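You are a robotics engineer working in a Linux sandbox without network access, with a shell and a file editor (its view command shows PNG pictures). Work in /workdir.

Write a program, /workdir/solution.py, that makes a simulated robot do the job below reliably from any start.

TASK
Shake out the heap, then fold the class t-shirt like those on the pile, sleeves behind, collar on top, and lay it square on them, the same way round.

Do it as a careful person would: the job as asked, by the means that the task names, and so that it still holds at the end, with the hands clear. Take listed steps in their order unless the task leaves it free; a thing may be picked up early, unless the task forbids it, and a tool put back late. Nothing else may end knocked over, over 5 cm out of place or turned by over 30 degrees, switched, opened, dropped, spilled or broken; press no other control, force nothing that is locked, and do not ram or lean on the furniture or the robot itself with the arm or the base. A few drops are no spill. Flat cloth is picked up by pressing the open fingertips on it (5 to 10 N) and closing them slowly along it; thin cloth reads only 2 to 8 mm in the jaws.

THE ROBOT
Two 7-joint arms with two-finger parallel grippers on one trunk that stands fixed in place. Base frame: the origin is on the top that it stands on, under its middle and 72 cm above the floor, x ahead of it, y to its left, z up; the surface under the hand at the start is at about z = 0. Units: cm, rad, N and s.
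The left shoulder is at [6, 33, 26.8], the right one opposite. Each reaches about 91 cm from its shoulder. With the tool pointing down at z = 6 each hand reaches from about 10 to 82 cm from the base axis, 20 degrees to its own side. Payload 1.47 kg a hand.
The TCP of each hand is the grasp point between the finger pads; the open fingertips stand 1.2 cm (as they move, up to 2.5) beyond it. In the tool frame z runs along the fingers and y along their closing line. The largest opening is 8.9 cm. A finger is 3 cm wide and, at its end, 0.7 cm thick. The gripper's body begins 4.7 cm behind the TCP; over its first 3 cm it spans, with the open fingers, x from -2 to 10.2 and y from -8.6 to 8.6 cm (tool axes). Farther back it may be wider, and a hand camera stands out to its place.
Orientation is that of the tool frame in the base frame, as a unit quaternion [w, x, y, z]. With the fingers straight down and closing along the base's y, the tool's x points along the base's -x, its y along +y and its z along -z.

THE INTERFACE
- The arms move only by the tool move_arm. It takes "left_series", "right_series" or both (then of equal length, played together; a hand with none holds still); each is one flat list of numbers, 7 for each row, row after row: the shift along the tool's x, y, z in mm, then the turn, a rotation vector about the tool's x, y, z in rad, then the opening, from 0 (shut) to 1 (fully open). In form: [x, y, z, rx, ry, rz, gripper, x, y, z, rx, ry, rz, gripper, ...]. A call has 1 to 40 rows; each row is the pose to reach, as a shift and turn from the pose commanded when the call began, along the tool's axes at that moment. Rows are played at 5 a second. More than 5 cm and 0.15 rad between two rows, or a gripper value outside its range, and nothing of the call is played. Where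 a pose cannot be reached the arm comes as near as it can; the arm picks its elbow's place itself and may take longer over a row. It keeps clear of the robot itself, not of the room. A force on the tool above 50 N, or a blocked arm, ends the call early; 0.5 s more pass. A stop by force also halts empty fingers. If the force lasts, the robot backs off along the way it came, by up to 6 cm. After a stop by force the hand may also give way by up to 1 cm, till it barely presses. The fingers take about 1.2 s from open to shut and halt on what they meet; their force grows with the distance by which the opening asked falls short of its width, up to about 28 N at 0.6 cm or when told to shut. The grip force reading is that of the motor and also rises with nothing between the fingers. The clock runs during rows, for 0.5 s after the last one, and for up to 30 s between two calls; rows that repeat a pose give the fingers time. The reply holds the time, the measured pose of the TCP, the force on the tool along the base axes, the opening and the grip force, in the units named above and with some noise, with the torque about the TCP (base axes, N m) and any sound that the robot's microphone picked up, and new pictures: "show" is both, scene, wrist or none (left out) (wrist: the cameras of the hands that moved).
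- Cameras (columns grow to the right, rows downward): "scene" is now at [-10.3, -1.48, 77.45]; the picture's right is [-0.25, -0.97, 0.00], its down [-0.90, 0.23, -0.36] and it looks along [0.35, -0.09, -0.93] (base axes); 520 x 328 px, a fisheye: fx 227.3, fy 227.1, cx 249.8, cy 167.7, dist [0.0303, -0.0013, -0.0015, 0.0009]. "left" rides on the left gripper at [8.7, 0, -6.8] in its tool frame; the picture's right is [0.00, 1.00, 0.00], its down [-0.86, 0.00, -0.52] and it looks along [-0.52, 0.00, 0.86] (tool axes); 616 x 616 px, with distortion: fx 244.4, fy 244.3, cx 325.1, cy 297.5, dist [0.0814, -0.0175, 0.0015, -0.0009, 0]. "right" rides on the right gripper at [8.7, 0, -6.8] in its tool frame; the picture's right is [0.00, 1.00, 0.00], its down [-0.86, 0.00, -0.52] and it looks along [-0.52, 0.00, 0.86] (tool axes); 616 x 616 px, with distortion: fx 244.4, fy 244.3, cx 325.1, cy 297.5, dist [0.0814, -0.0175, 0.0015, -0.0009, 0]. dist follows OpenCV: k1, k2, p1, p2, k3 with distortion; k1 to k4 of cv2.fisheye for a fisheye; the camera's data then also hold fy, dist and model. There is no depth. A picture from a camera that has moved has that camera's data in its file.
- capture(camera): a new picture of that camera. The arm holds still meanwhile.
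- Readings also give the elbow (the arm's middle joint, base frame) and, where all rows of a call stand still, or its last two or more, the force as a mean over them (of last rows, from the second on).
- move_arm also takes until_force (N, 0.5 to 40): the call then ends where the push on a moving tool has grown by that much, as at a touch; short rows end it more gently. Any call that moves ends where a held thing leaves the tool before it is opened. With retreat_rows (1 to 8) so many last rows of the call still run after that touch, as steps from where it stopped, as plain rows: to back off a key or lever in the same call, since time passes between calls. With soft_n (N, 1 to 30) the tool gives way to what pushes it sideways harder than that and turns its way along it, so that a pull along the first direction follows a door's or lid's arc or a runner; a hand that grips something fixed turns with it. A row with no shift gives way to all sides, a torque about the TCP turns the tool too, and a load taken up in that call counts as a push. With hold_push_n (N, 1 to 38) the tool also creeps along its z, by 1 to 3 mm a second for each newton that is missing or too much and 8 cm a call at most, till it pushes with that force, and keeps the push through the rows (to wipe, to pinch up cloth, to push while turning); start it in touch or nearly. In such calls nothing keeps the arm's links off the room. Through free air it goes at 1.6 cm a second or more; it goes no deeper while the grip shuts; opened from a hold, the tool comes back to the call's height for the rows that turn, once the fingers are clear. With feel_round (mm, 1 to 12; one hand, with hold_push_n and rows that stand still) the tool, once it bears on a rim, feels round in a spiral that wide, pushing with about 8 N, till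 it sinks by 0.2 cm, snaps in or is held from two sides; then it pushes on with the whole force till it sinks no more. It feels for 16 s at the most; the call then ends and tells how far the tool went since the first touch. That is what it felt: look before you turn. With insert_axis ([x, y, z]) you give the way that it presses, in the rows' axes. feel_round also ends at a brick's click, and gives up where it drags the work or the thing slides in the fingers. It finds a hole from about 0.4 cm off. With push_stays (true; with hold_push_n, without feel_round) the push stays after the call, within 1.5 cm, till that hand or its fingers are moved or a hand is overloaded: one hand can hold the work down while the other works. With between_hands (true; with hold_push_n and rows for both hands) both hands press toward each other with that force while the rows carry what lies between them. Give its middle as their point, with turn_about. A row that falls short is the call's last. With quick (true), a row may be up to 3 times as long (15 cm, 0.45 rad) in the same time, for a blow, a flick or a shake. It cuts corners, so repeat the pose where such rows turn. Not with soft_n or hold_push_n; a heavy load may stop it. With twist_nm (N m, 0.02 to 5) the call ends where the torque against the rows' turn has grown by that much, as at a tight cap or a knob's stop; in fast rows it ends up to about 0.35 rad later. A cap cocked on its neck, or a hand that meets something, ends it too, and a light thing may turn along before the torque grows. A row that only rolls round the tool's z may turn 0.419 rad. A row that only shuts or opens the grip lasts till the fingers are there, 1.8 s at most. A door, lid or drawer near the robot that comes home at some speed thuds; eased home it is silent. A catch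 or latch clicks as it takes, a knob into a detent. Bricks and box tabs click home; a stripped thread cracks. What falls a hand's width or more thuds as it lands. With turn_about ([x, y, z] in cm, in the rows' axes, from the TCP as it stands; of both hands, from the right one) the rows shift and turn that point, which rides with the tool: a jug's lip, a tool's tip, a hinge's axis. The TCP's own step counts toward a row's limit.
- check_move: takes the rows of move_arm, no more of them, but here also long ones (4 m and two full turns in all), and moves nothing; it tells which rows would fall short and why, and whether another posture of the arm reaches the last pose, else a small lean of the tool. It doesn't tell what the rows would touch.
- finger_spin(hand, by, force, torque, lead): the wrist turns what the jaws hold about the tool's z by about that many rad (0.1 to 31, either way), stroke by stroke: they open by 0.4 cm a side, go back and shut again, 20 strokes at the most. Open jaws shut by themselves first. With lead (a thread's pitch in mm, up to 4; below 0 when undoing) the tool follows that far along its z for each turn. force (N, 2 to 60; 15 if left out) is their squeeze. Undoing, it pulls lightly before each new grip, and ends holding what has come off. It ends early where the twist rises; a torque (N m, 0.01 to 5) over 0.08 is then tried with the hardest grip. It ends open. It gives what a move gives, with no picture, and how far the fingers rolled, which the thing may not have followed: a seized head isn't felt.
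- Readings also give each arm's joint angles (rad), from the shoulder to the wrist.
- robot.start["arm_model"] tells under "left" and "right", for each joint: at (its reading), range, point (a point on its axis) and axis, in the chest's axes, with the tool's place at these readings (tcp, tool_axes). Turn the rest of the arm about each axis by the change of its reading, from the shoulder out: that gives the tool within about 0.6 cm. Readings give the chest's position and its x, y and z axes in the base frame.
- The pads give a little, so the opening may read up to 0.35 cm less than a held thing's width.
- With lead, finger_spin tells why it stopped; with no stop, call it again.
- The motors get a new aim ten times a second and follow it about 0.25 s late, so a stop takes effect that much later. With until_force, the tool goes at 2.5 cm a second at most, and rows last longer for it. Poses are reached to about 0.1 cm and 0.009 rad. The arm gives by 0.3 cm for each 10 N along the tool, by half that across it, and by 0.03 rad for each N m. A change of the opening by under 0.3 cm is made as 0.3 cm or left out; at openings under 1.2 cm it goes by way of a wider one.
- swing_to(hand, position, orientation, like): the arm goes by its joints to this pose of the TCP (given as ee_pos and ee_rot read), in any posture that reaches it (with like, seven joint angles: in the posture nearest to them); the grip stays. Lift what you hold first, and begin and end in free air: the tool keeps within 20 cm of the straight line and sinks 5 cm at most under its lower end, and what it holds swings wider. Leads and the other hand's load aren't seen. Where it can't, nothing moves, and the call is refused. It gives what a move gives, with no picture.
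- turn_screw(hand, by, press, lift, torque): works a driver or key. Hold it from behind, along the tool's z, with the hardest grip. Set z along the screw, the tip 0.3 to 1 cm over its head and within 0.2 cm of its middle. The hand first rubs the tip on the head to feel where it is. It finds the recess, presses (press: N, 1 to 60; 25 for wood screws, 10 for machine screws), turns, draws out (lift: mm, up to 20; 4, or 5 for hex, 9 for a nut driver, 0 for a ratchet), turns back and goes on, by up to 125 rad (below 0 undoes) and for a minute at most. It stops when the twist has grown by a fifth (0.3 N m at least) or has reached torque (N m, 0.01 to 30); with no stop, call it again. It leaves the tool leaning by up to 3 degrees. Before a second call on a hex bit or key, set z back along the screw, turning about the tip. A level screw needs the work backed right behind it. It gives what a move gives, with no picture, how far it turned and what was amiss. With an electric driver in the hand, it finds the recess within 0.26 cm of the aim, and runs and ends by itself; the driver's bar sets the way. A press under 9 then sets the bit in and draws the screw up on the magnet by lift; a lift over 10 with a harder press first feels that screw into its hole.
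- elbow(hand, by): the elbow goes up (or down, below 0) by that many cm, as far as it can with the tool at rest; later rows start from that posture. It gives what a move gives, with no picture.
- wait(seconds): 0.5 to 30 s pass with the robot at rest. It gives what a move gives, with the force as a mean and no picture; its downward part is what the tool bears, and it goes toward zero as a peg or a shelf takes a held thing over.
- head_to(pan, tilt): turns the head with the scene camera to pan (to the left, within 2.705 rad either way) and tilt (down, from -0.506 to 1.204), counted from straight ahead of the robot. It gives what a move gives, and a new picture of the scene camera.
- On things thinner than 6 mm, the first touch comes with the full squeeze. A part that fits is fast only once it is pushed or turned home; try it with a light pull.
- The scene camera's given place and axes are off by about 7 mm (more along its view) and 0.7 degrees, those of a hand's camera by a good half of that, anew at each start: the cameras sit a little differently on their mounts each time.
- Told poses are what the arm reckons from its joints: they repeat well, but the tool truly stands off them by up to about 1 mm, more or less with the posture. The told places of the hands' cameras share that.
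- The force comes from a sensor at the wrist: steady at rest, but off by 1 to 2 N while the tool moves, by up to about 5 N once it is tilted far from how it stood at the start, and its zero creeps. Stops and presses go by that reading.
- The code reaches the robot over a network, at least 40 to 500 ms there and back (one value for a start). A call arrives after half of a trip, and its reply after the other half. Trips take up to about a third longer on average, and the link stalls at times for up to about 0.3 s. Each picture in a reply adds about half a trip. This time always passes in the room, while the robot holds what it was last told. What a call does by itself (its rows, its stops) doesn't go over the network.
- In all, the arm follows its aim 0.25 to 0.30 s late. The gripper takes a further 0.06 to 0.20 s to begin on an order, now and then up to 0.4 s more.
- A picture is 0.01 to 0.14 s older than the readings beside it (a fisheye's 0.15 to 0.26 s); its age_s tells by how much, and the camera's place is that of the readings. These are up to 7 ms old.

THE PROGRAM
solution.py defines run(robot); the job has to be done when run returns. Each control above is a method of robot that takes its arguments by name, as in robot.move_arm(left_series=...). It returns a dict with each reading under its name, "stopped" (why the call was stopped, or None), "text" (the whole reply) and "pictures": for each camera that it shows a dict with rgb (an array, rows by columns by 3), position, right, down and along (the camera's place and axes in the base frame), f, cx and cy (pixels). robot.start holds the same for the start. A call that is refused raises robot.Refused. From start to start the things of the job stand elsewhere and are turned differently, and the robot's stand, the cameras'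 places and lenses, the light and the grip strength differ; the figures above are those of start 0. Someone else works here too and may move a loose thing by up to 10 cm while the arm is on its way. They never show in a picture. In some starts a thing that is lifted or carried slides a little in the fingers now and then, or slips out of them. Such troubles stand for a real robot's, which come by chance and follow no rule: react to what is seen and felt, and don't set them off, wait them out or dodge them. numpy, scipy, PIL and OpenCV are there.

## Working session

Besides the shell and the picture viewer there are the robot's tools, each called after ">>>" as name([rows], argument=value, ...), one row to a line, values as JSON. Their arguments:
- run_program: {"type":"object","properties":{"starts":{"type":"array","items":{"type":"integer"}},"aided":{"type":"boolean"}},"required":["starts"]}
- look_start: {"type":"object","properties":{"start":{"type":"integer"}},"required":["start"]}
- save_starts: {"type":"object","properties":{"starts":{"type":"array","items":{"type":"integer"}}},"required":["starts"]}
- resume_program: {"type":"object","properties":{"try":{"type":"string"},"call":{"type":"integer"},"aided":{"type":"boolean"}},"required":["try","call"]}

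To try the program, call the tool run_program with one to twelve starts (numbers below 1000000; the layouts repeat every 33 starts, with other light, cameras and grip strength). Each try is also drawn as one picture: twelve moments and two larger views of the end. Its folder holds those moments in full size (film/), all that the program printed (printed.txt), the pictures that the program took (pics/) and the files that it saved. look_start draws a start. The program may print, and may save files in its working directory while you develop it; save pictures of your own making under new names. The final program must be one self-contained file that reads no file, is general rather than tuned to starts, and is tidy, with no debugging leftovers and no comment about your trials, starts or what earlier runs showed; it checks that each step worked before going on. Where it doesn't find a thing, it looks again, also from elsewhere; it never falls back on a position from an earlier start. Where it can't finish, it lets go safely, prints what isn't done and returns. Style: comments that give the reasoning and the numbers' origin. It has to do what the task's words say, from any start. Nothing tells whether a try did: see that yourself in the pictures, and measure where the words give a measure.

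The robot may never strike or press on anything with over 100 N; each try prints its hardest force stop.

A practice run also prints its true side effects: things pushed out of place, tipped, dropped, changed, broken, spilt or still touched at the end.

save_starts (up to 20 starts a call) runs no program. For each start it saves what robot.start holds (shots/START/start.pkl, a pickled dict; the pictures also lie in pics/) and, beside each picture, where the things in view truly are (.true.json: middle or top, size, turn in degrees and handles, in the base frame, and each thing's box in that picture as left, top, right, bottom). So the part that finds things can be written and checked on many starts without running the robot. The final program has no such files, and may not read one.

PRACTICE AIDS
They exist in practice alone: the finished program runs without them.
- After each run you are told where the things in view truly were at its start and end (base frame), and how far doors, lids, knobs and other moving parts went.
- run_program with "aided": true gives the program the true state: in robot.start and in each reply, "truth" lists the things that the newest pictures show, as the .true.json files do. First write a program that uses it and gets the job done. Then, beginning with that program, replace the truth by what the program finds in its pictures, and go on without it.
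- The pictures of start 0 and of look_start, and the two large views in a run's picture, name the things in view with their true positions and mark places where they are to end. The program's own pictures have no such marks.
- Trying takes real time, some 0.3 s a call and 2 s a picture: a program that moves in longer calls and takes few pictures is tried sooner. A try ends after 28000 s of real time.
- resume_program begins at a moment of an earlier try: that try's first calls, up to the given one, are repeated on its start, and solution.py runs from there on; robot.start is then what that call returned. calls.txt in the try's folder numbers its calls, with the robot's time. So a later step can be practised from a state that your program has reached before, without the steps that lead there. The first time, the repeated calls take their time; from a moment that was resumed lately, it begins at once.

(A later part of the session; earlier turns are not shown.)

```bash
cd /workdir; cat src/d_hands.py src/e_eyes.py src/f_open.py
```

```text
# ---------------------------------------------------------------- the hands at work

PINCH_SPAN = 3.0
# How readily a pose gives way (see ease): at a pinch both fingertips have to meet the cloth together.
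AT_PINCH, WITH_CLOTH, IN_THE_AIR = (0, 0, 0.12, 0.15, 0.04), (0, 0, 0.3, 0.35, 0.3), (4, 4, 0.6, 0.3, 0.3)


class Setback(Exception):
    """A step has not worked; the job goes on from what is then seen."""


def from_pinch(count):
    """The give of a way that begins with a pinch."""
    return np.array([AT_PINCH] + [WITH_CLOTH] * (count - 1))


def at_row(ways, rows):
    return {h: way[rows] for h, way in ways.items()}


def joined(*parts):
    return {h: np.vstack([part[h] for part in parts]) for h in parts[0]}


def crossed(ways):
    """Whether, seen from above, one arm passes over the other anywhere on these ways."""
    if len(ways) < 2:
        return False
    ends = {h: way[:, :2] for h, way in ways.items()}
    sides = [[np.sum(left_of(ends[h] - SHOULDER[h][:2]) * (p - ends[h]), -1) for p in (ends[OTHER[h]], SHOULDER[OTHER[h]][:2])]
             for h in HANDS]
    return bool(np.any(np.all(np.prod(sides, 1) < 0, 0)))


class Hands(Arms):
    def __init__(self, robot):
        super().__init__(robot)
        self.room, self.holding = None, set()

    def arrived(self, ways):
        return all(np.linalg.norm((self.where(h) - np.atleast_2d(way)[-1])[TIP]) < 2 for h, way in ways.items())

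    def move(self, ways, **options):
        """Like go, and makes sure that the hands arrived and still hold what they held."""
        self.straighten(*ways)
        went = self.go(ways, **options)
        if went and not self.arrived(ways) and self.straighten(*ways):  # a joint was at its end
            went = self.go({h: np.atleast_2d(way)[-1] for h, way in ways.items()}, **options)
        self.check_grips()
        if "until_force" not in options and not (went and self.arrived(ways)):
            raise Setback(self.now["stopped"] or "a hand fell short of where it was sent")

    def check_grips(self):
        lost = {h for h in self.holding if self.width(h) < 0.08}  # one layer reads 0.2 cm
        self.holding -= lost
        if lost:
            raise Setback(f"the cloth is not in the {' and '.join(sorted(lost))} hand")

    def margins(self, ways):
        return self.room.for_arms({**{h: self.where(h) for h in self.holding}, **ways})

    def choose(self, options, costs=0.0, give=WITH_CLOTH, enough=2.0, tries=4, margins=None):
        """Of options, each {hand: way}, the one with most room for least cost, eased where it needs it.

        Returns its number, its ways and its room.
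        """
        def rate(ways):
            rooms = np.minimum(margins(ways).min(-1), enough)
            return rooms.min() + rooms.mean(), rooms.min()

        margins = margins or self.margins
        rolled = [sum(abs(way[0, TURN] - self.where(h)[TURN]) for h, way in option.items()) for option in options]
        costs = np.add(costs, 0.1 * np.array(rolled)) + [2.5 * crossed(option) for option in options]
        scores, rooms = np.transpose([rate(option) for option in options])
        k = np.argmax(scores - costs)
        best = (scores[k] - costs[k], k, options[k], rooms[k])
        # Easing wins back most of the room that an option lacks, so its cost counts for more.
        for k in np.argsort(costs - 0.3 * scores)[:tries]:
            if 2 * enough - costs[k] > best[0] + 0.5:
                ways, price = ease(options[k], margins, give, enough)
                score, room = rate(ways)
                if score - price - costs[k] > best[0]:
                    best = (score - price - costs[k], k, ways, room)
        return best[1:]

    def parked(self, hand):
        """Folded up beside its own shoulder, on the side where the hand is now."""
        angle = SIDES[hand] * (0.2 if abs(bearing(hand, flange(self.where(hand)))) < np.pi / 2 else -2.8)
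        return pose(at_height(SHOULDER[hand][:2] + 24 * along(angle), 43), angle, opening=PINCH_SPAN)

    @staticmethod
    def route(hand, start, goal, height, level=0.0, tucked=None, passing=None):
        """Corners of a way up to height, across at level and down: poses with (bearing, radius) for (x, y).

        tucked is the radius, and passing the roll, at which the hand goes between its pedestal and the mast.
        """
        keys = np.array([start] * 4 + [goal] * 4)
        off = flange(keys)[:, :2] - SHOULDER[hand][:2]
        keys[:, 0], keys[:, 1], keys[:, TURN] = heading(off), np.linalg.norm(off, axis=1), roll(hand, keys)
        keys[1:7, Z] = np.maximum(keys[1:7, Z], height)
        keys[3:5, Z] = np.maximum(keys[3:5, Z], level)
        if tucked:
            keys[2:6, 1], keys[2:6, Z], keys[2:6, LEAN] = tucked, np.maximum(keys[2:6, Z], 29), 0
            keys[3:5, TURN] = keys[3:5, TURN] if passing is None else passing
        # The farther out, the lower the hand must be held.
        highest = np.sqrt(np.maximum(60 ** 2 - (keys[:, 1] - WRIST_OFFSET) ** 2, 150)) + 27 * (1 + fingers(keys)[:, 2])
        keys[1:7, Z] = np.minimum(keys[:, Z], highest)[1:7]
        return keys

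    @staticmethod
    def rows_through(routes):
        """The routes as ways with about 5 cm or 0.3 rad from row to row."""
        keys = np.array(list(routes.values()))
        legs = np.diff(keys, axis=1)
        radius = np.maximum(keys[:, 1:, 1], keys[:, :-1, 1])
        needs = [np.sqrt((legs[..., 0] * radius) ** 2 + legs[..., 1] ** 2 + legs[..., Z] ** 2) / 5, np.abs(legs[..., 0]) / 0.25,
                 np.abs(legs[..., 0] + legs[..., TURN]) / 0.3, np.linalg.norm(legs[..., LEAN], axis=-1) / 0.15]
        counts = np.ceil(np.max(needs, (0, 1)) - 0.02)
        times = np.concatenate([[0]] + [leg + np.arange(1, count + 1) / count for leg, count in enumerate(counts)] + [[7]])
        ways = {}
        for hand, route in routes.items():
            rows = resampled(route, times)
            angle, radius = rows[:, 0].copy(), rows[:, 1:2].copy()
            rows[:, :2] = 0
            rows[:, :2] = SHOULDER[hand][:2] + radius * along(angle) - flange(rows)[:, :2]
            ways[hand] = changed(rows, turn=rows[:, TURN] + angle)
        return ways

    def find_way(self, starts, goals, height):
        """The way with most room for the hands in goals, and how much less it has than it could."""
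        still = {h: q for h, q in starts.items() if h not in goals}
        ends = self.room.for_arms({**still, **{h: np.array([starts[h], goals[h]]) for h in goals}}).min()
        enough, found = min(ends, 2.0), []  # no way has more room than its ends
        tucks = [(hands, radius, passing) for hands in {*((h,) for h in goals), tuple(goals)}
                 for radius, passing in ((21.0, None), (18.0, None), (19.0, -np.pi / 2), (19.0, np.pi / 2))]
        for level, (hands, *tuck) in [(z, ((), None)) for z in (0, 21, 32, 42)] + [(z, t) for z in (29, 41) for t in sorted(tucks, key=str)]:
            ways = self.rows_through({h: self.route(h, starts[h], goals[h], height, level, *tuck * (h in hands)) for h in goals})
            margins = self.room.for_arms({**still, **ways}).min(-1)
            if margins.min() > enough - 0.5:
                return ways, 0.0
            found.append((np.sum(np.maximum(enough - margins, 0) ** 2), margins.min(), ways))
        best = max((entry[1:] for entry in found), key=lambda entry: entry[0])
        for _, _, seed in sorted(found, key=lambda entry: entry[0])[:3]:
            lows = np.array([way[:, Z] for way in seed.values()])
            count = lows.shape[1]
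            # The ends stay where they are, a hand near the table goes straight up or down, and none sinks.
            from_ends = np.minimum(np.arange(count), count - 2 - np.arange(count))
            free = np.clip(from_ends / 3, 0, 1) * np.clip(lows.min(0) / 10, 0, 1)

            def margins(ways):
                sunk = [way[..., Z] - np.minimum(low, height) + 2 for way, low in zip(ways.values(), lows)]
                return np.concatenate([self.room.for_arms({**still, **ways}), np.stack(sunk, -1)], -1)

            ways = ease(seed, margins, np.outer(free, IN_THE_AIR), 2.0)[0]
            best = max(best, (margins(ways).min(), ways), key=lambda entry: entry[0])
            if best[0] > enough - 1:
                break
        return best[1], enough - best[0]

    def travel(self, goals, height=9.0):
        """Takes hands to poses by a way that has room; an empty hand with nothing to do is parked."""
        goals = dict(goals)
        for idle in set(HANDS) - set(goals) - self.holding:
            if np.linalg.norm((self.parked(idle) - self.where(idle))[TIP]) > 1:
                goals[idle] = self.parked(idle)
        if all(np.linalg.norm((q - self.where(h))[[0, 1, TURN]] * [1, 1, 10]) < 2 for h, q in goals.items()):
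            height = 0.0
        orders = [[goals]] if goals else [[]]
        if len(goals) == 2:
            # In turn; or one of them makes way for the other first.
            orders += [[{h: goals[h]}, {OTHER[h]: goals[OTHER[h]]}] for h in HANDS]
            orders += [[{h: self.parked(h)}, {OTHER[h]: goals[OTHER[h]]}, {h: goals[h]}] for h in HANDS if h not in self.holding]
        best = (np.inf, [])
        for order in orders:
            places, lack, legs = {h: self.where(h) for h in HANDS}, 0.0, []
            for part in order:
                ways, short = self.find_way(places, part, height)
                places.update(part)
                lack = max(lack, short, -self.room.for_arms(places).min() * (part is not order[-1]))
                legs.append(ways)
                if lack > best[0]:
                    break
            best = min(best, (lack, legs), key=lambda entry: entry[0])
            if best[0] < 1.2:
                break
        if best[0] > 3.5:
            raise Setback("there is no room for the hands to pass")
        for ways in best[1]:
            self.follow(ways)

    def follow(self, ways):
        """Plays ways from their second row on, in parts of 0.9 rad round the arms' bases, so that they stay upright."""
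        rounds = np.max([np.cumsum(np.abs(np.diff(bearing(h, flange(way))))) for h, way in ways.items()], 0)
        high = np.flatnonzero(np.min([way[:, Z] for way in ways.values()], 0) > 8)
        stops = {*(np.flatnonzero(np.diff(rounds // 0.9)) + 1), len(rounds)}
        if len(high) and high[-1] > 0 and rounds[-1] % 0.9 > 0.4:
            stops.add(high[-1])
        first = 0
        for stop in sorted(stops):
            self.move({h: way[first + 1:stop + 1] for h, way in ways.items()}, step=8, quick=True)
            first = stop

    def straighten(self, *hands):
        """Rows turn the third joint along with the first, till the elbow lies on its side; this sets it up again."""
        before = self.now
        for hand in hands:
            q = self.where(hand)
            upright = upright_joints(hand, q)
            try:
                if np.linalg.norm(self.now[hand + "_elbow"] - arm_balls(hand, q)[ELBOW, :3]) > 5:
                    self.call("elbow", hand=hand, by=30)
                # A swing also takes joints back from their ends, but the tool strays by some cm on the way.
                clear = q[Z] > 7 and np.linalg.norm((q - self.where(OTHER[hand]))[TIP]) > 24
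                if clear and np.abs(np.subtract(self.now[hand + "_joint angles"], upright))[[0, 2, 4]].max() > 0.9:
                    self.call("swing_to", hand=hand, position=self.now[hand + "_ee_pos"],
                              orientation=self.now[hand + "_ee_rot"], like=upright)
            except self.robot.Refused:
                pass
        return self.now is not before

    def touch_down(self, poses):
        """Sets the fingertips on the cloth: on the table its height is known, on the pile it is felt for."""
        unsure = max(q[Z] for q in poses.values()) > 2
        self.travel({h: q + pose((5 if unsure else 0.3) * UP) for h, q in poses.items()}, height=14 if unsure else 9)
        for hand in poses if unsure else ():
            self.move({hand: poses[hand] - pose(2 * UP)}, until_force=3)
        self.straighten(*poses)

    def pinch(self, poses, span=PINCH_SPAN, inward=None):
        """Presses the open fingertips on the cloth with 7 N and closes them slowly along it.

        A hand that comes up empty tries once more, wider, and a little toward the place inward if there is one.
        """
        for _ in range(2):
            self.touch_down({h: changed(q, opening=span) for h, q in poses.items()})
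            openings = np.r_[span, span, np.arange(span - 0.7, 0.8, -0.7), 0]
            self.play({h: changed(self.where(h), opening=openings) for h in poses}, hold_push_n=7)
            self.holding |= set(poses)
            empty = [h for h in poses if self.width(h) < 0.08]
            if not empty:
                return
            self.let_go(*empty, rise=3.0, span=span)
            poses = {h: poses[h] + (0 if inward is None else pose(at_height(1.5 * unit(inward - poses[h][:2]), 0))) for h in empty}
            span += 1
        raise Setback("the fingers do not get hold of the cloth")

    def stretch(self, ways):
        """Draws the hands apart to the ways' first poses; returns the ways, narrowed if the cloth got taut before.

        A pull of 4 N tells that, and is well below what tears it out of a pinch.
        """
        self.move(at_row(ways, 0), until_force=4)
        if self.now["stopped"]:
            wanted, got = ((poses["left"] - poses["right"])[..., TIP] for poses in (ways, {h: self.where(h) for h in HANDS}))
            inward = pose(unit(wanted) * (np.linalg.norm(wanted[0]) + 1.5 - np.linalg.norm(got)) / 2)
            ways = {h: ways[h] - s * inward for h, s in SIDES.items()}
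            self.move(at_row(ways, 0))
        return ways

    def let_go(self, *hands, rise=8.0, span=PINCH_SPAN):
        """Opens the fingers and draws them back along their length, or straight up where that has more room."""
        self.holding -= set(hands)
        if hands:
            now = {h: changed(self.where(h), opening=span) for h in hands}
            options = [{h: np.array([q, q + pose(rise * (UP * upward - fingers(q) * (1 - upward)))]) for h, q in now.items()}
                       for upward in (0, 1)]
            self.move(self.choose(options, [0, 0.2], tries=0)[1])

    def shake(self, direction):
        """Three jerks of 7 cm to each side, each with a drop of 4 cm."""
        jerks = [at_height(7 * s * direction, -dip) for s, dip in ((1, 0), (-1, 4), (1, 0), (-1, 4), (1, 0), (0, 0), (0, 0))]
        self.play({h: self.where(h) + pose(jerks) for h in self.holding}, quick=True)
        self.check_grips()


# ---------------------------------------------------------------- looking about

def patch(back, front, half):
    """Points over a rectangle in a frame."""
    return np.array([(a, b) for a in np.linspace(back, front, 7) for b in np.linspace(-half, half, 7)])


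class Eyes(Hands):
    def __init__(self, robot):
< truncated lines 287-349 >
...ise Setback("the shirt is not where it was expected")
            nearness = np.exp(-np.sum((view.grid.xy - middle) ** 2, -1) / 400)
            view.mask = max(pieces, key=lambda piece: nearness[piece].sum())
            view.points, view.picture = view.grid.xy[view.mask], view.grid.xy[view.orange() & view.mask]
            self.last_seen = view.points[::len(view.points) // 200 + 1]
            # Where the cloth runs out of the picture, another one is taken.
            beyond = (ndimage.distance_transform_edt(~view.mask) < 3) & ~view.seen & (pile.outside(view.grid.xy) > 2.5)
            if not whole or view.area(beyond) < 2:
                break
            wanted = view.grid.xy[(ndimage.distance_transform_edt(~beyond) < 16) & ~view.seen][::40]
        if not sights:
            raise Setback("no hand can be brought over the shirt")
        return view

    def measure_pile(self, points):
        """Two pictures a hand's width apart: the top lies at the height where they agree."""
        for _ in range(3):
            middle = points.mean(0)
            hand, q, _ = self.viewpoint(middle + 14 * along(np.arange(12) * np.pi / 6), HANDS, level=3.0)
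            if not hand:
                return None
            first = self.photograph(hand, q)
            steps = [{hand: q + pose([at_height(9 * along(angle), 0)])} for angle in q[TURN] + QUARTERS[1::2]]
            second = self.photograph(hand, self.choose(steps, tries=0)[1][hand][0])
            spots = Grid(middle, 7.0, 0.2).xy

            def agreement(z):
                a, b = (log_colours(pic, at_height(spots, z))[0].reshape(-1, 3) for pic in (first, second))
                return np.corrcoef((a - a.mean(0)).ravel(), (b - b.mean(0)).ravel())[0, 1]

            height = max(np.arange(1, 16, 0.2), key=agreement)
            view = View([(first, ())], middle, height)
            pieces = view.pieces()
            if not pieces:
                return None
            mask = min(pieces, key=lambda piece: np.linalg.norm(view.grid.xy[piece].mean(0) - middle))
            points = view.grid.xy[mask]
            centre, angle, length, width = box(points)
            picture = view.orange() & mask
            if np.linalg.norm(centre - middle) < 5 and view.seen[ndimage.binary_dilation(mask, iterations=2)].all():
                if view.area(hull(mask)) < 0.88 * length * width or view.area(picture) < 8:
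                    return None
                # The print is on the chest, so it lies toward the fold and away from the collar.
                if (view.grid.xy[picture].mean(0) - centre) @ along(angle) > 0:
                    angle += np.pi
                return Pile(Frame(centre, wrap(angle)), length, width, height)
        return None

    def survey(self):
        """Draws the arms in, then finds the table, the pile and the heap."""
        self.go({h: way[1:] for h, way in self.rows_through(
            {h: self.route(h, self.where(h), self.parked(h), 43) for h in HANDS}).items()}, step=8, quick=True)
        self.straighten(*HANDS)
        sights = self.look_round()
        self.room = Room(Table(sights))
        pieces = self.cloth_on_table(sights)
        pieces.sort(key=lambda points: -len(points) / np.prod(box(points)[2:]))  # the pile is the squarest
        for k, points in enumerate(pieces):
            self.room.pile = self.measure_pile(points)
            if self.room.pile:
                self.last_seen = max(pieces[:k] + pieces[k + 1:], key=len)[::5]
                return
        raise Setback("no pile of folded shirts is to be seen")


# ---------------------------------------------------------------- opening the shirt out

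# Tracks as (ahead, height) in a frame: what hangs is laid down behind hands that sink as fast as they advance.
DRAW = np.array([(-2.0, 47.0), (30.0, 12.0)])  # 50 cm: from a sleeve's tip to the far corner of the hem
DROP = np.array([(-2.0, 39.0), (32.0, 2.0)])  # a shirt taken just anywhere hangs 25 to 45 cm
SPREAD = np.array([(-2.0, 36.0), (28.0, 1.8)])  # 36 cm: from the sleeves' tips down to the hem
SPAN, HEM = 41.0, 27.0  # between pinches at the sleeves' tips, and at the hem's corners
INSET = 1.6  # a pinch lies this far inside the cloth's edge
ON_CLOTH = 0.1  # the height of one layer
EIGHTHS = np.arange(8) * np.pi / 4
IN_OR_OUT = [(a, b) for a in (0, np.pi) for b in (0, np.pi)]
ANY_WAY = [(a, b) for a in QUARTERS for b in QUARTERS]


def beside(track, aside=0.0, turn=0.0):
    """A track as a local way."""
    return pose([(ahead, aside, z) for ahead, z in track], turn)


def abreast(track, half, side, turns):
    """Local ways of both hands, the left one on the given side; turns count from facing each other."""
    return {h: beside(track, s * side * half, turn - s * side * np.pi / 2) for (h, s), turn in zip(SIDES.items(), turns)}


def swing(start, goal):
    """Ways of two hands with cloth between them: they rise first, and their distance changes evenly."""
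    shares, risen = np.array([0, 0.25, 0.5, 0.75, 1]), [0.5, 0.8, 1, 1, 1]
    spans = [(poses["left"] - poses["right"])[:2] for poses in (start, goal)]
    angles = heading(spans[0]) + shares * wrap(heading(spans[1]) - heading(spans[0]))
    halves = np.interp(shares, [0, 1], np.linalg.norm(spans, axis=1))[:, None] / 2 * along(angles)
    ways = {h: resampled([start[h], goal[h]], shares) for h in HANDS}
    middles = (ways["left"] + ways["right"])[:, :2] / 2
    return {h: changed(ways[h], tip=at_height(middles + s * halves, np.interp(risen, [0, 1], [start[h][Z], goal[h][Z]])))
            for h, s in SIDES.items()}


class Opener(Eyes):
    def find_zone(self):
        """The middle of the widest free part of the table that both hands can work on."""
        grid = Grid((0, 0), 70, 2.0)
        free = self.room.for_laying(grid.xy) > 0
        for hand in HANDS:
            q = pose(at_height(grid.xy, 7), bearing(hand, grid.xy))
            free &= self.room.for_arms({hand: q}).min(-1) > -5
        return grid.xy[np.unravel_index(np.argmax(ndimage.distance_transform_edt(free)), free.shape)]

    def place_for(self, cloth, stages, cost=lambda frames: 0 * frames.angle, pinched=()):
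        """The frame in the zone where cloth, given by local points, and the stages of the hands have most room.

        Cloth may hang a little over the table's edge, but not at the points that are to be pinched.
        """
        def fit(frames):
            firm = self.room.table.inside(frames.place(np.reshape(pinched, (-1, 2)))).min(-1, initial=99.0)
            return np.minimum(self.room.for_laying(frames.place(cloth)).min(-1) + 1, firm - 3)

        return self.room.best_frame(fit, cloth.mean(0), stages, self.zone, 20, cost)

    def plan_opening(self):
        self.zone = self.find_zone()
        plans = []
        for side in (1, -1):
            stages = [[abreast(finer(SPREAD, 2), SPAN / 2, side, turns) for turns in IN_OR_OUT],
                      [abreast([(0, ON_CLOTH)], HEM / 2, side, turns) for turns in IN_OR_OUT]]
            plans.append((*self.place_for(np.r_[patch(-3, 14, 15), patch(14, 30, 22)], stages), side))
        frame, _, side = max(plans, key=lambda plan: plan[1])
        self.spreading = frame, side
        self.drawing = {}
        for hand, s in SIDES.items():
            # Best drawn toward the side where the hand will be when the shirt is spread.
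            toward = frame.angle + s * side * np.pi / 2
            stages = [[{hand: beside(finer(DRAW, 2), turn=turn)} for turn in QUARTERS],
                      [{hand: beside(DRAW[1:], turn=turn), OTHER[hand]: beside([(-6, ON_CLOTH), (1, ON_CLOTH)], turn=other)}
                       for turn in QUARTERS[::2] for other in QUARTERS[1::2]]]
            self.drawing[hand] = self.place_for(patch(-9, 32, 8), stages, lambda frames: np.abs(wrap(frames.angle - toward)))[0]

    def grips(self, hand, tip, outward, inset=INSET):
        """One-pose ways that pinch a corner, each with a cost: the jaws take it best closing along the way out."""
        place = self.room.table.onto(tip - inset * outward)
        moved, place = np.linalg.norm(tip - place) - inset, at_height([place], ON_CLOTH)
        return [(facing(hand, pose(place, heading(outward) + turn)), 1.2 * np.cos(turn) ** 2 + 0.5 * moved) for turn in EIGHTHS]

    def take_corner(self, corners, inward, inset=INSET, span=PINCH_SPAN):
        """Pinches one of the corners, the first if there is room, with a free hand; returns that hand."""
        options, costs = zip(*[({hand: way}, cost + 1.5 * rank) for hand in HANDS if hand not in self.holding
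                               for rank, place in enumerate(corners) for way, cost in self.grips(hand, *place, inset)])
        _, ways, room = self.choose(options, costs, AT_PINCH)
        if room < -1:
            raise Setback("no hand has room at the shirt's corner")
        self.pinch(at_row(ways, 0), span, inward)
        return next(iter(ways))

    def take_corners(self, corners, inward):
        """Pinches a corner with each hand at once; False where there is no room for that."""
        options, costs = zip(*[({"left": left, "right": right}, left_cost + right_cost)
                               for left, left_cost in self.grips("left", *corners["left"])
                               for right, right_cost in self.grips("right", *corners["right"])])
        _, ways, room = self.choose(options, costs, AT_PINCH)
        if room > -0.5:
            self.pinch(at_row(ways, 0), inward=inward)
        return room > -0.5

    def draw_out(self, hand, track):
        """Shakes the hanging shirt and lays it out lengthwise, so that what hung lowest lies farthest back."""
        frame, track = self.drawing[hand], np.vstack([(track[0, 0], DRAW[0, 1] + 2), finer(track, 4)])
        options = [frame.ways({hand: beside(track, turn=turn)}) for turn in EIGHTHS]
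        # With its camera away from the far end, the hand leaves most room for the other one.
        way = self.choose(options, 0.5 * (1 - np.cos(EIGHTHS)))[1][hand]
        self.travel({hand: way[0]}, height=DRAW[0, 1] + 6)
        self.shake(along(frame.angle))
        self.move({hand: way[1:]})

    def take_diagonal(self, view):
        """What hangs lowest is a true corner; hung by that, the lowest is the corner diagonally across."""
        angle = box(view.points)[1]
        ends = [corner(view.points, along(angle + turn)) for turn in QUARTERS[[0, 2, 1, 3]]]
        hand = self.take_corner(ends, view.points.mean(0), inset=2.5, span=4.0)
        self.draw_out(hand, DROP)
        for _ in range(3):
            frame, held = self.drawing[hand], self.where(hand)
            if held[Z] > DROP[1, 1] + 2:
                self.move({hand: changed(held, tip=frame.place([DROP[1, 0], 0, DROP[1, 1]]))})
            self.let_go(hand)
            view = self.look(frame.place(patch(0, 34, 10)))
            hand = self.take_corner([farthest(view.points, frame.place([60, 0]))], view.points.mean(0))
            self.draw_out(hand, DRAW)
            frame = self.drawing[hand]
            view = self.look(frame.place(patch(-12, 14, 9)), whole=False, needed=False)
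            if view and frame.local(view.points)[:, 0].min() < 3:
                points = view.points[frame.local(view.points)[:, 0] < 15]
                self.take_corner([farthest(points, frame.place([40, 0]))], points.mean(0))
                return
        raise Setback("the shirt does not hang out to its full length")

    def spread(self):
        """Stretches the shirt between the hands, shakes it and lays it down; returns where they let go."""
        frame, side = self.spreading
        now = {h: self.where(h) for h in HANDS}
        apart = min(np.linalg.norm((now["left"] - now["right"])[:2]), SPAN - 7)
        options = []
        for turns in ANY_WAY:
            wide = frame.ways(abreast(np.vstack([SPREAD[0] + 4, finer(SPREAD, 4)]), SPAN / 2, side, turns))
            slack = {h: changed(wide[h][0], tip=frame.place(way[0, TIP]))
                     for h, way in abreast(SPREAD[:1] + 4, apart / 2, side, turns).items()}
            options.append(joined(swing(now, slack), wide))
        costs = [0.3 * sum(abs(ways[h][-1, TURN] - now[h][TURN]) for h in HANDS) for ways in options]
        _, ways, room = self.choose(options, costs)
        if room < -2:
            raise Setback("there is no room to lift the shirt with both hands")
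        self.move(at_row(ways, slice(5)))
        ways = self.stretch(at_row(ways, slice(5, None)))
        self.shake(along(frame.angle))
        self.move(at_row(ways, slice(1, None)))
        self.let_go(*HANDS)
        return {h: way[-1, :2] for h, way in ways.items()}

    @staticmethod
    def find_hem(points):
        """A straight edge of the hem's length with square corners, as a frame toward the collar and that length."""
        found = []
        for angle in np.arange(24) * np.pi / 12:
            corners = [corner(points, along(angle + s * 0.75 * np.pi))[0] for s in (1, -1)]
            edge = Frame(np.mean(corners, 0), heading(corners[0] - corners[1]) - np.pi / 2)
            local, length = edge.local(points), np.linalg.norm(corners[0] - corners[1])
            if not HEM - 3 < length < HEM + 7 or local[:, 0].max() < 16:
                continue
            outline = [local[np.abs(local[:, 1] - b) < 1, 0].min(initial=9) for b in np.linspace(-0.42, 0.42, 9) * length]
            sides = [(s * local[np.abs(local[:, 0] - a) < 1, 1]).max(initial=0) - length / 2 for a in (3, 6, 9) for s in (1, -1)]
            if np.abs(outline).max() < 3 and np.abs(sides).max() < 4.5:
                found.append((np.abs(outline).mean() + np.abs(sides).mean() + 0.2 * abs(length - HEM - 3.5), edge, length))
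        return min(found, key=lambda hem: hem[0])[1:] if found else None

    def open_out(self, view):
        """From any heap to a shirt whose hem lies straight; returns the view of it."""
        self.take_diagonal(view)
        frame, covered = self.spreading[0], 0.0
        for _ in range(4):
            held = self.spread()
            view = self.look(frame.place(patch(-5, 30, 21)))
            if self.find_hem(view.points):
                return view
            # Held by a sleeve and the far corner of the hem, the shirt trails its other sleeve,
            # which lies nearer to the hem's corner: so the far end and that tip are the two sleeves.
            tip, middle = corner(view.points, -along(frame.angle)), view.points.mean(0)
            hand = max(held, key=lambda h: np.linalg.norm(held[h] - tip[0]))
            near = view.points[np.linalg.norm(view.points - held[hand], axis=1) < 6]
            opened, covered = view.area(view.mask) > 1.08 * covered, view.area(view.mask)
            if not (opened and len(near) and self.take_corners({hand: farthest(near, middle), OTHER[hand]: tip}, middle)):
                self.take_diagonal(view)
                covered = 0.0
        self.spread()
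        return self.look(frame.place(patch(-5, 30, 21)))
```

```bash
cd /workdir; cat src/g_lay.py src/h_fold.py
```

```text
# ---------------------------------------------------------------- laying it flat

# Tracks for the hem, by the side that the left hand is on. The first pose is for shaking; then the collar
# is brought to the table, which it meets at the frame's origin, and the shirt is laid down over 39 cm.
# Where the hands come toward the robot, the shirt is drawn up over the table's edge.
LAYS = {1: np.array([(6, 44.3), (-2, 43.3), (1, 39.3), (19, 21.3), (39, 0.5)]),
        -1: np.array([(18, 44.3), (6, 41.3), (-4, 30.3), (-4, 26.3), (8, 19.3), (39, 0.5)])}
TURNING = np.array([(4, 42.3), (1, 39.3), (12, 20), (30, 0.5)])  # lays down no more than the hem's half smoothly
HALF_SHIRT = np.array([(2, 4), (4, 14), (6, 17.5), (8, 21), (15, 19), (15, 15), (21, 15), (27, 15), (33, 15), (39, 15), (39, 5)])
SLEEVE = 15.0  # from the line of a side's fold to the sleeve's tip
SHIRT = np.r_[HALF_SHIRT, HALF_SHIRT * [1, -1], patch(5, 37, 9)]  # its points as it is laid


def squared(points, frame, first=0.15, last=0.85):
    """The frame set on the cloth's rear edge and along its middle line; and the cloth's length and width.

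    The middle line is taken between these shares of its length.
    """
    local = frame.local(points)
    stations = local[:, 0].min() + np.ptp(local[:, 0]) * np.linspace(first, last, 9)
    right, left = edges(local, stations)
    slope, offset = np.polyfit(stations, (left + right) / 2, 1)
    frame, width = Frame(frame.place([0, offset]), frame.angle + np.arctan(slope)), np.median(left - right)
    back, front = edges(frame.local(points)[:, ::-1], np.linspace(-0.4, 0.4, 9) * width)
    return Frame(frame.place([np.nanmedian(back), 0]), frame.angle), np.nanmax(front) - np.nanmedian(back), width


def tuck(start, inward, high, beyond=0.0):
    """A local way that folds cloth under along the ridge in the pinch.

    The hand rises at 45 degrees over the part that stays, till the rest hangs free. It comes back the same way,
    so the rest is laid down first. At the end the fingers lean, so that the ridge falls outward when let go.
    """
    heights = high * np.array([0, 0.25, 0.5, 0.75, 1, 0.8, 0.6, 0.4, 0.25, 0.12, 0])
    return_share = np.clip(np.arange(-4, 7) / 6, 0, 1)
    xy = start + np.outer(heights - beyond * return_share, inward)
    z = np.maximum(heights + 0.3 * return_share, np.r_[ON_CLOTH, [0.9] * 10])
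    return pose(at_height(xy, z), heading(inward) + np.pi / 2, np.outer(0.3 * np.minimum(1.5 * return_share, 1), inward))


def either_way(first, second, apart=False):
    """The options of giving two local ways to the hands; if they work close together, with the cameras outward."""
    turns = [[np.pi * (along(way[0, TURN]) @ (other - way)[0, :2] > 0)] if apart else [0, np.pi]
             for way, other in ((first, second), (second, first))]
    return [dict(zip(hands, (first + pose(turn=a), second + pose(turn=b))))
            for hands in (HANDS, HANDS[::-1]) for a in turns[0] for b in turns[1]]


class Layer(Opener):
    def plan_laying(self):
        half, self.laying = self.room.pile.width / 2, {}
        # The folds as they will lie in the frame of a lay, by the lowest and the highest pose of the hands.
        folds = [either_way(*(tuck((a, s * half), (0, -s), SLEEVE)[[0, 4]] for a in (3.5, 38))) for s in (1, -1)]
        folds.append(either_way(*(tuck((22, s * (half - 2.3)), (-1, 0), 19)[[0, 4]] for s in (1, -1)), apart=True))
        pinched = [(a, s * b) for a, b in ((4.5, half), (39, HEM / 2)) for s in (1, -1)]
        for side, track in LAYS.items():
            def cost(frames):
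                line = frames.place([(-3, b) for b in np.linspace(-16, 16, 7)])
                over_table = np.maximum(self.room.table.inside(line[..., 1:-1, :]).max(-1) + 0.5, 0)
                return np.maximum(1 - self.room.for_hanging(line).min(-1), 0) + (side < 0) * over_table

            stages = [[abreast(track, HEM / 2, side, turns) for turns in IN_OR_OUT]]
            frame, margin = self.place_for(SHIRT, stages + folds, cost, pinched)
            self.laying[side] = (frame, side, track, margin)
        # Where the shirt can be laid one way only, it may first have to lie so that the hands can change corners.
        worse = min(LAYS, key=lambda side: self.laying[side][3])
        if self.laying[worse][3] < -3.5:
            plans = []
            for side in (1, -1):
                stages = [[abreast(track, HEM / 2, s, turns) for turns in IN_OR_OUT]
                          for track, s in (([(TURNING[-1, 0], ON_CLOTH)], -side), (TURNING, side))]
                frame, margin = self.place_for(patch(6, 31, 14), stages, pinched=[(30, HEM / 2), (30, -HEM / 2)])
                plans.append((frame, side, TURNING, margin))
            self.laying[worse] = max(plans, key=lambda plan: plan[3])

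    def lay_by_hem(self, edge, length, face_up):
        """Lifts the shirt by the corners of its hem, shakes it and lays it down with its print up.

        face_up tells which face of the hem is up now, None if that is not known. Returns the view of the shirt,
        whether it now lies where it can be folded, and face_up as it should then be.
        """
        half, options, costs, plans = length / 2 - 1.9, [], [], []
        corners = edge.local(self.room.table.onto(edge.place([(INSET, half), (INSET, -half)])))
        for side in (1, -1):
            for flip in (False, True) if face_up is None else (not face_up,):
                # The face that lay below comes to look back from the hem; the face that looks ahead is laid below.
                frame, laid, track, _ = self.laying[side if flip else -side]
                for turns in IN_OR_OUT:
                    start = abreast([(corners[:, 0].max(), ON_CLOTH)], half, side, turns)
                    start = edge.ways({h: changed(way, tip=[way[0, 0], np.clip(way[0, 1], *corners[::-1, 1]), ON_CLOTH])
                                       for h, way in start.items()})
                    slack = frame.ways(abreast(track[:1], min(np.ptp(corners[:, 1]), HEM) / 2 - 0.5, laid, turns))
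                    lay = joined(slack, frame.ways(abreast(finer(track, 2), HEM / 2, laid, turns)))
                    for h in HANDS:
                        lay[h] = changed(lay[h], turn=start[h][0, TURN] + wrap(lay[h][0, TURN] - start[h][0, TURN]))
                    ways = joined(start, swing(at_row(start, 0), at_row(lay, 0)), at_row(lay, slice(1, None)))
                    options.append({h: facing(h, way) for h, way in ways.items()})
                    # Turning the shirt over leaves its hem doubled, so it is not done on a guess.
                    costs.append(4 * (track is TURNING) + 2 * flip)
                    plans.append((frame, track is not TURNING, None if face_up is None else face_up != (laid == side)))
        longest = max(len(option["left"]) for option in options)
        options = [{h: resampled(way, np.arange(longest)) for h, way in option.items()} for option in options]
        k, ways, room = self.choose(options, costs, from_pinch(longest))
        if room < -2.5:
            raise Setback("there is no room to lift the shirt by its hem")
        frame, final, face_up = plans[k]
        self.pinch(at_row(ways, 0), inward=edge.place([15, 0]))
        self.move(at_row(ways, slice(1, 6)))
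        ways = self.stretch(at_row(ways, slice(6, None)))
        if final:
            self.shake(along(frame.angle))
        self.move(at_row(ways, slice(1, None)))
        self.let_go(*HANDS)
        return self.look(frame.place(SHIRT)), final, face_up

    @staticmethod
    def lies_flat(view, edge):
        """The shirt's frame on its hem and its width, if its body lies smooth and with the print up."""
        frame, length, width = squared(view.points, edge, 0.08, 0.5)
        right, left = edges(frame.local(view.points), np.linspace(0.05, 0.85, 17) * length)
        outer = np.array([left, -right]) - width / 2
        # A T-shirt is about 1.35 times as long as its body is wide. A doubled hem or sleeve does no harm:
        # it falls open when it hangs.
        whole = 1.19 < length / width < 1.48 and np.abs(outer[:, :10]).max() < 2.5 and outer[:, 10:].min() > -3
        if whole and abs(width - HEM - 3.5) < 2.5 and view.shows_print() and abs(frame.local(view.picture)[:, 1].mean()) < 2.5:
            return frame, width
        return None

    def lay_flat(self, view):
        """From any heap to the shirt lying flat with its print up; returns the view, and what lies_flat gives."""
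        lays, in_place, face_up = 0, False, None
        for _ in range(9):
            hem = self.find_hem(view.points)
            flat = hem and in_place and self.lies_flat(view, hem[0])
            if flat:
                return view, *flat
            if hem and lays < 3:
                # The top of a shirt that is not laid out at full length may be folded over its print.
                if view.shows_print() or hem[0].local(view.points)[:, 0].max() > 36:
                    face_up = view.shows_print()
                (view, in_place, face_up), lays = self.lay_by_hem(*hem, face_up), lays + 1
            else:
                view, in_place, lays, face_up = self.open_out(view), False, 0, None
        raise Setback("the shirt does not come to lie flat")


# ---------------------------------------------------------------- folding

# Soft cloth that is turned over by its edge stays doubled where the fingers held it. So each fold is pinched
# along its own line instead, and what lies beyond is tucked under.
SIDE_SPAN = 3.5
DEEP_SPAN = 6.0  # so wide a pinch raises a ridge that takes in the layers below
STYLE = dict(deep=6.0, taper=0.6)


def straight(stations, places):
    """How far places lie at most from a straight line over stations."""
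    return np.abs(places - np.polyval(np.polyfit(stations, places, 1), stations)).max() if np.isfinite(places).all() else np.inf


class Folder(Layer):
    def tuck_under(self, frame, options, span):
        """Pinches with both hands and plays the option, of local tucks, that has most room."""
        _, ways, room = self.choose([frame.ways(option) for option in options], give=from_pinch(11), enough=1.5)
        if room < -2:
            raise Setback("the hands have no room to fold the shirt")
        self.pinch(at_row(ways, 0), span)
        self.move(at_row(ways, slice(1, 5)), step=3)
        self.move(at_row(ways, slice(5, None)), step=2)
        self.let_go(*HANDS, span=span)

    def fold_side(self, view, frame, side, at_hem, at_collar):
        """Tucks one side under with its sleeve; returns the view of the shirt.

        The pinches lie at_hem from the other side's edge, and at_collar from the middle of the collar.
        """
        for _ in range(2):
            local = frame.local(view.points) * [1, side]
            back, top = np.percentile(local[:, 0], [1, 100])
            collar = np.mean(edges(local, top - np.array([1.5, 2.2, 2.9])))
            lines = np.array([np.mean(edges(local, back + np.array([3, 5, 7]))[0]) + at_hem, collar + at_collar])
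            # The fingers, 3 cm wide, stand just inside the hem, and inside the shoulder's slope.
            ends = edges(local[:, ::-1], lines + [0, SIDE_SPAN / 2])
            starts = np.array([(ends[0, 0] + 2, side * lines[0]), (ends[1, 1] - 1.7, side * lines[1])])
            if not np.isfinite(starts).all():
                break
            starts = frame.local(self.room.table.onto(frame.place(starts)))
            self.tuck_under(frame, either_way(*(tuck(start, (0, -side), SLEEVE) for start in starts)), SIDE_SPAN)
            view = self.look(frame.place(patch(back, top, 16)), level=0.8)
            stations = np.linspace(back + 3, top - 6, 12)
            other, folded = edges(frame.local(view.points) * [1, side], stations)
            if straight(stations, folded) < 1.2 and abs(np.mean((folded - other)[:4]) - at_hem) < 2 and view.shows_print():
                return view
        raise Setback("a side of the shirt does not stay folded under")

    def fold_in_half(self, view, frame):
        """Tucks the lower half under the chest; returns where the packet should lie, heading toward its fold."""
        frame, length, _ = squared(view.points, frame)
        # The bend takes some of the length, and the pile's rounded edges are seen about 0.5 cm short.
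        fold = length - self.room.pile.length - 1.7
        right, left = np.mean(edges(frame.local(view.points), fold + np.array([-1, 0, 1])), 1)
        # A doubled hem falls open by up to 2.5 cm; at the end the packet is drawn straight by 1 cm.
        ways = [tuck((fold, b), (1, 0), max(fold, 18.5), 1.0) for b in (left - 2.2, right + 2.2)]
        self.tuck_under(frame, either_way(*ways, apart=True), STYLE["deep"])
        return Frame(frame.place([(length + fold) / 2 - 3, 0]), frame.angle + np.pi)

    def fold(self, view, frame, width):
        # The flaps sag outward while the halves hang, most at the sleeves, so the strip is made a little narrow
        # there. The second tuck draws the first fold out by 0.8 cm and itself ends 0.6 cm inside its pinch.
        half = self.room.pile.width / 2
        view = self.fold_side(view, frame, 1, width / 2 + half + 0.1, half - STYLE["taper"] / 2 - 0.8)
        view = self.fold_side(view, frame, -1, 2 * half + 1.0, half - STYLE["taper"] / 2 + 0.3)
        return self.fold_in_half(view, frame)
```

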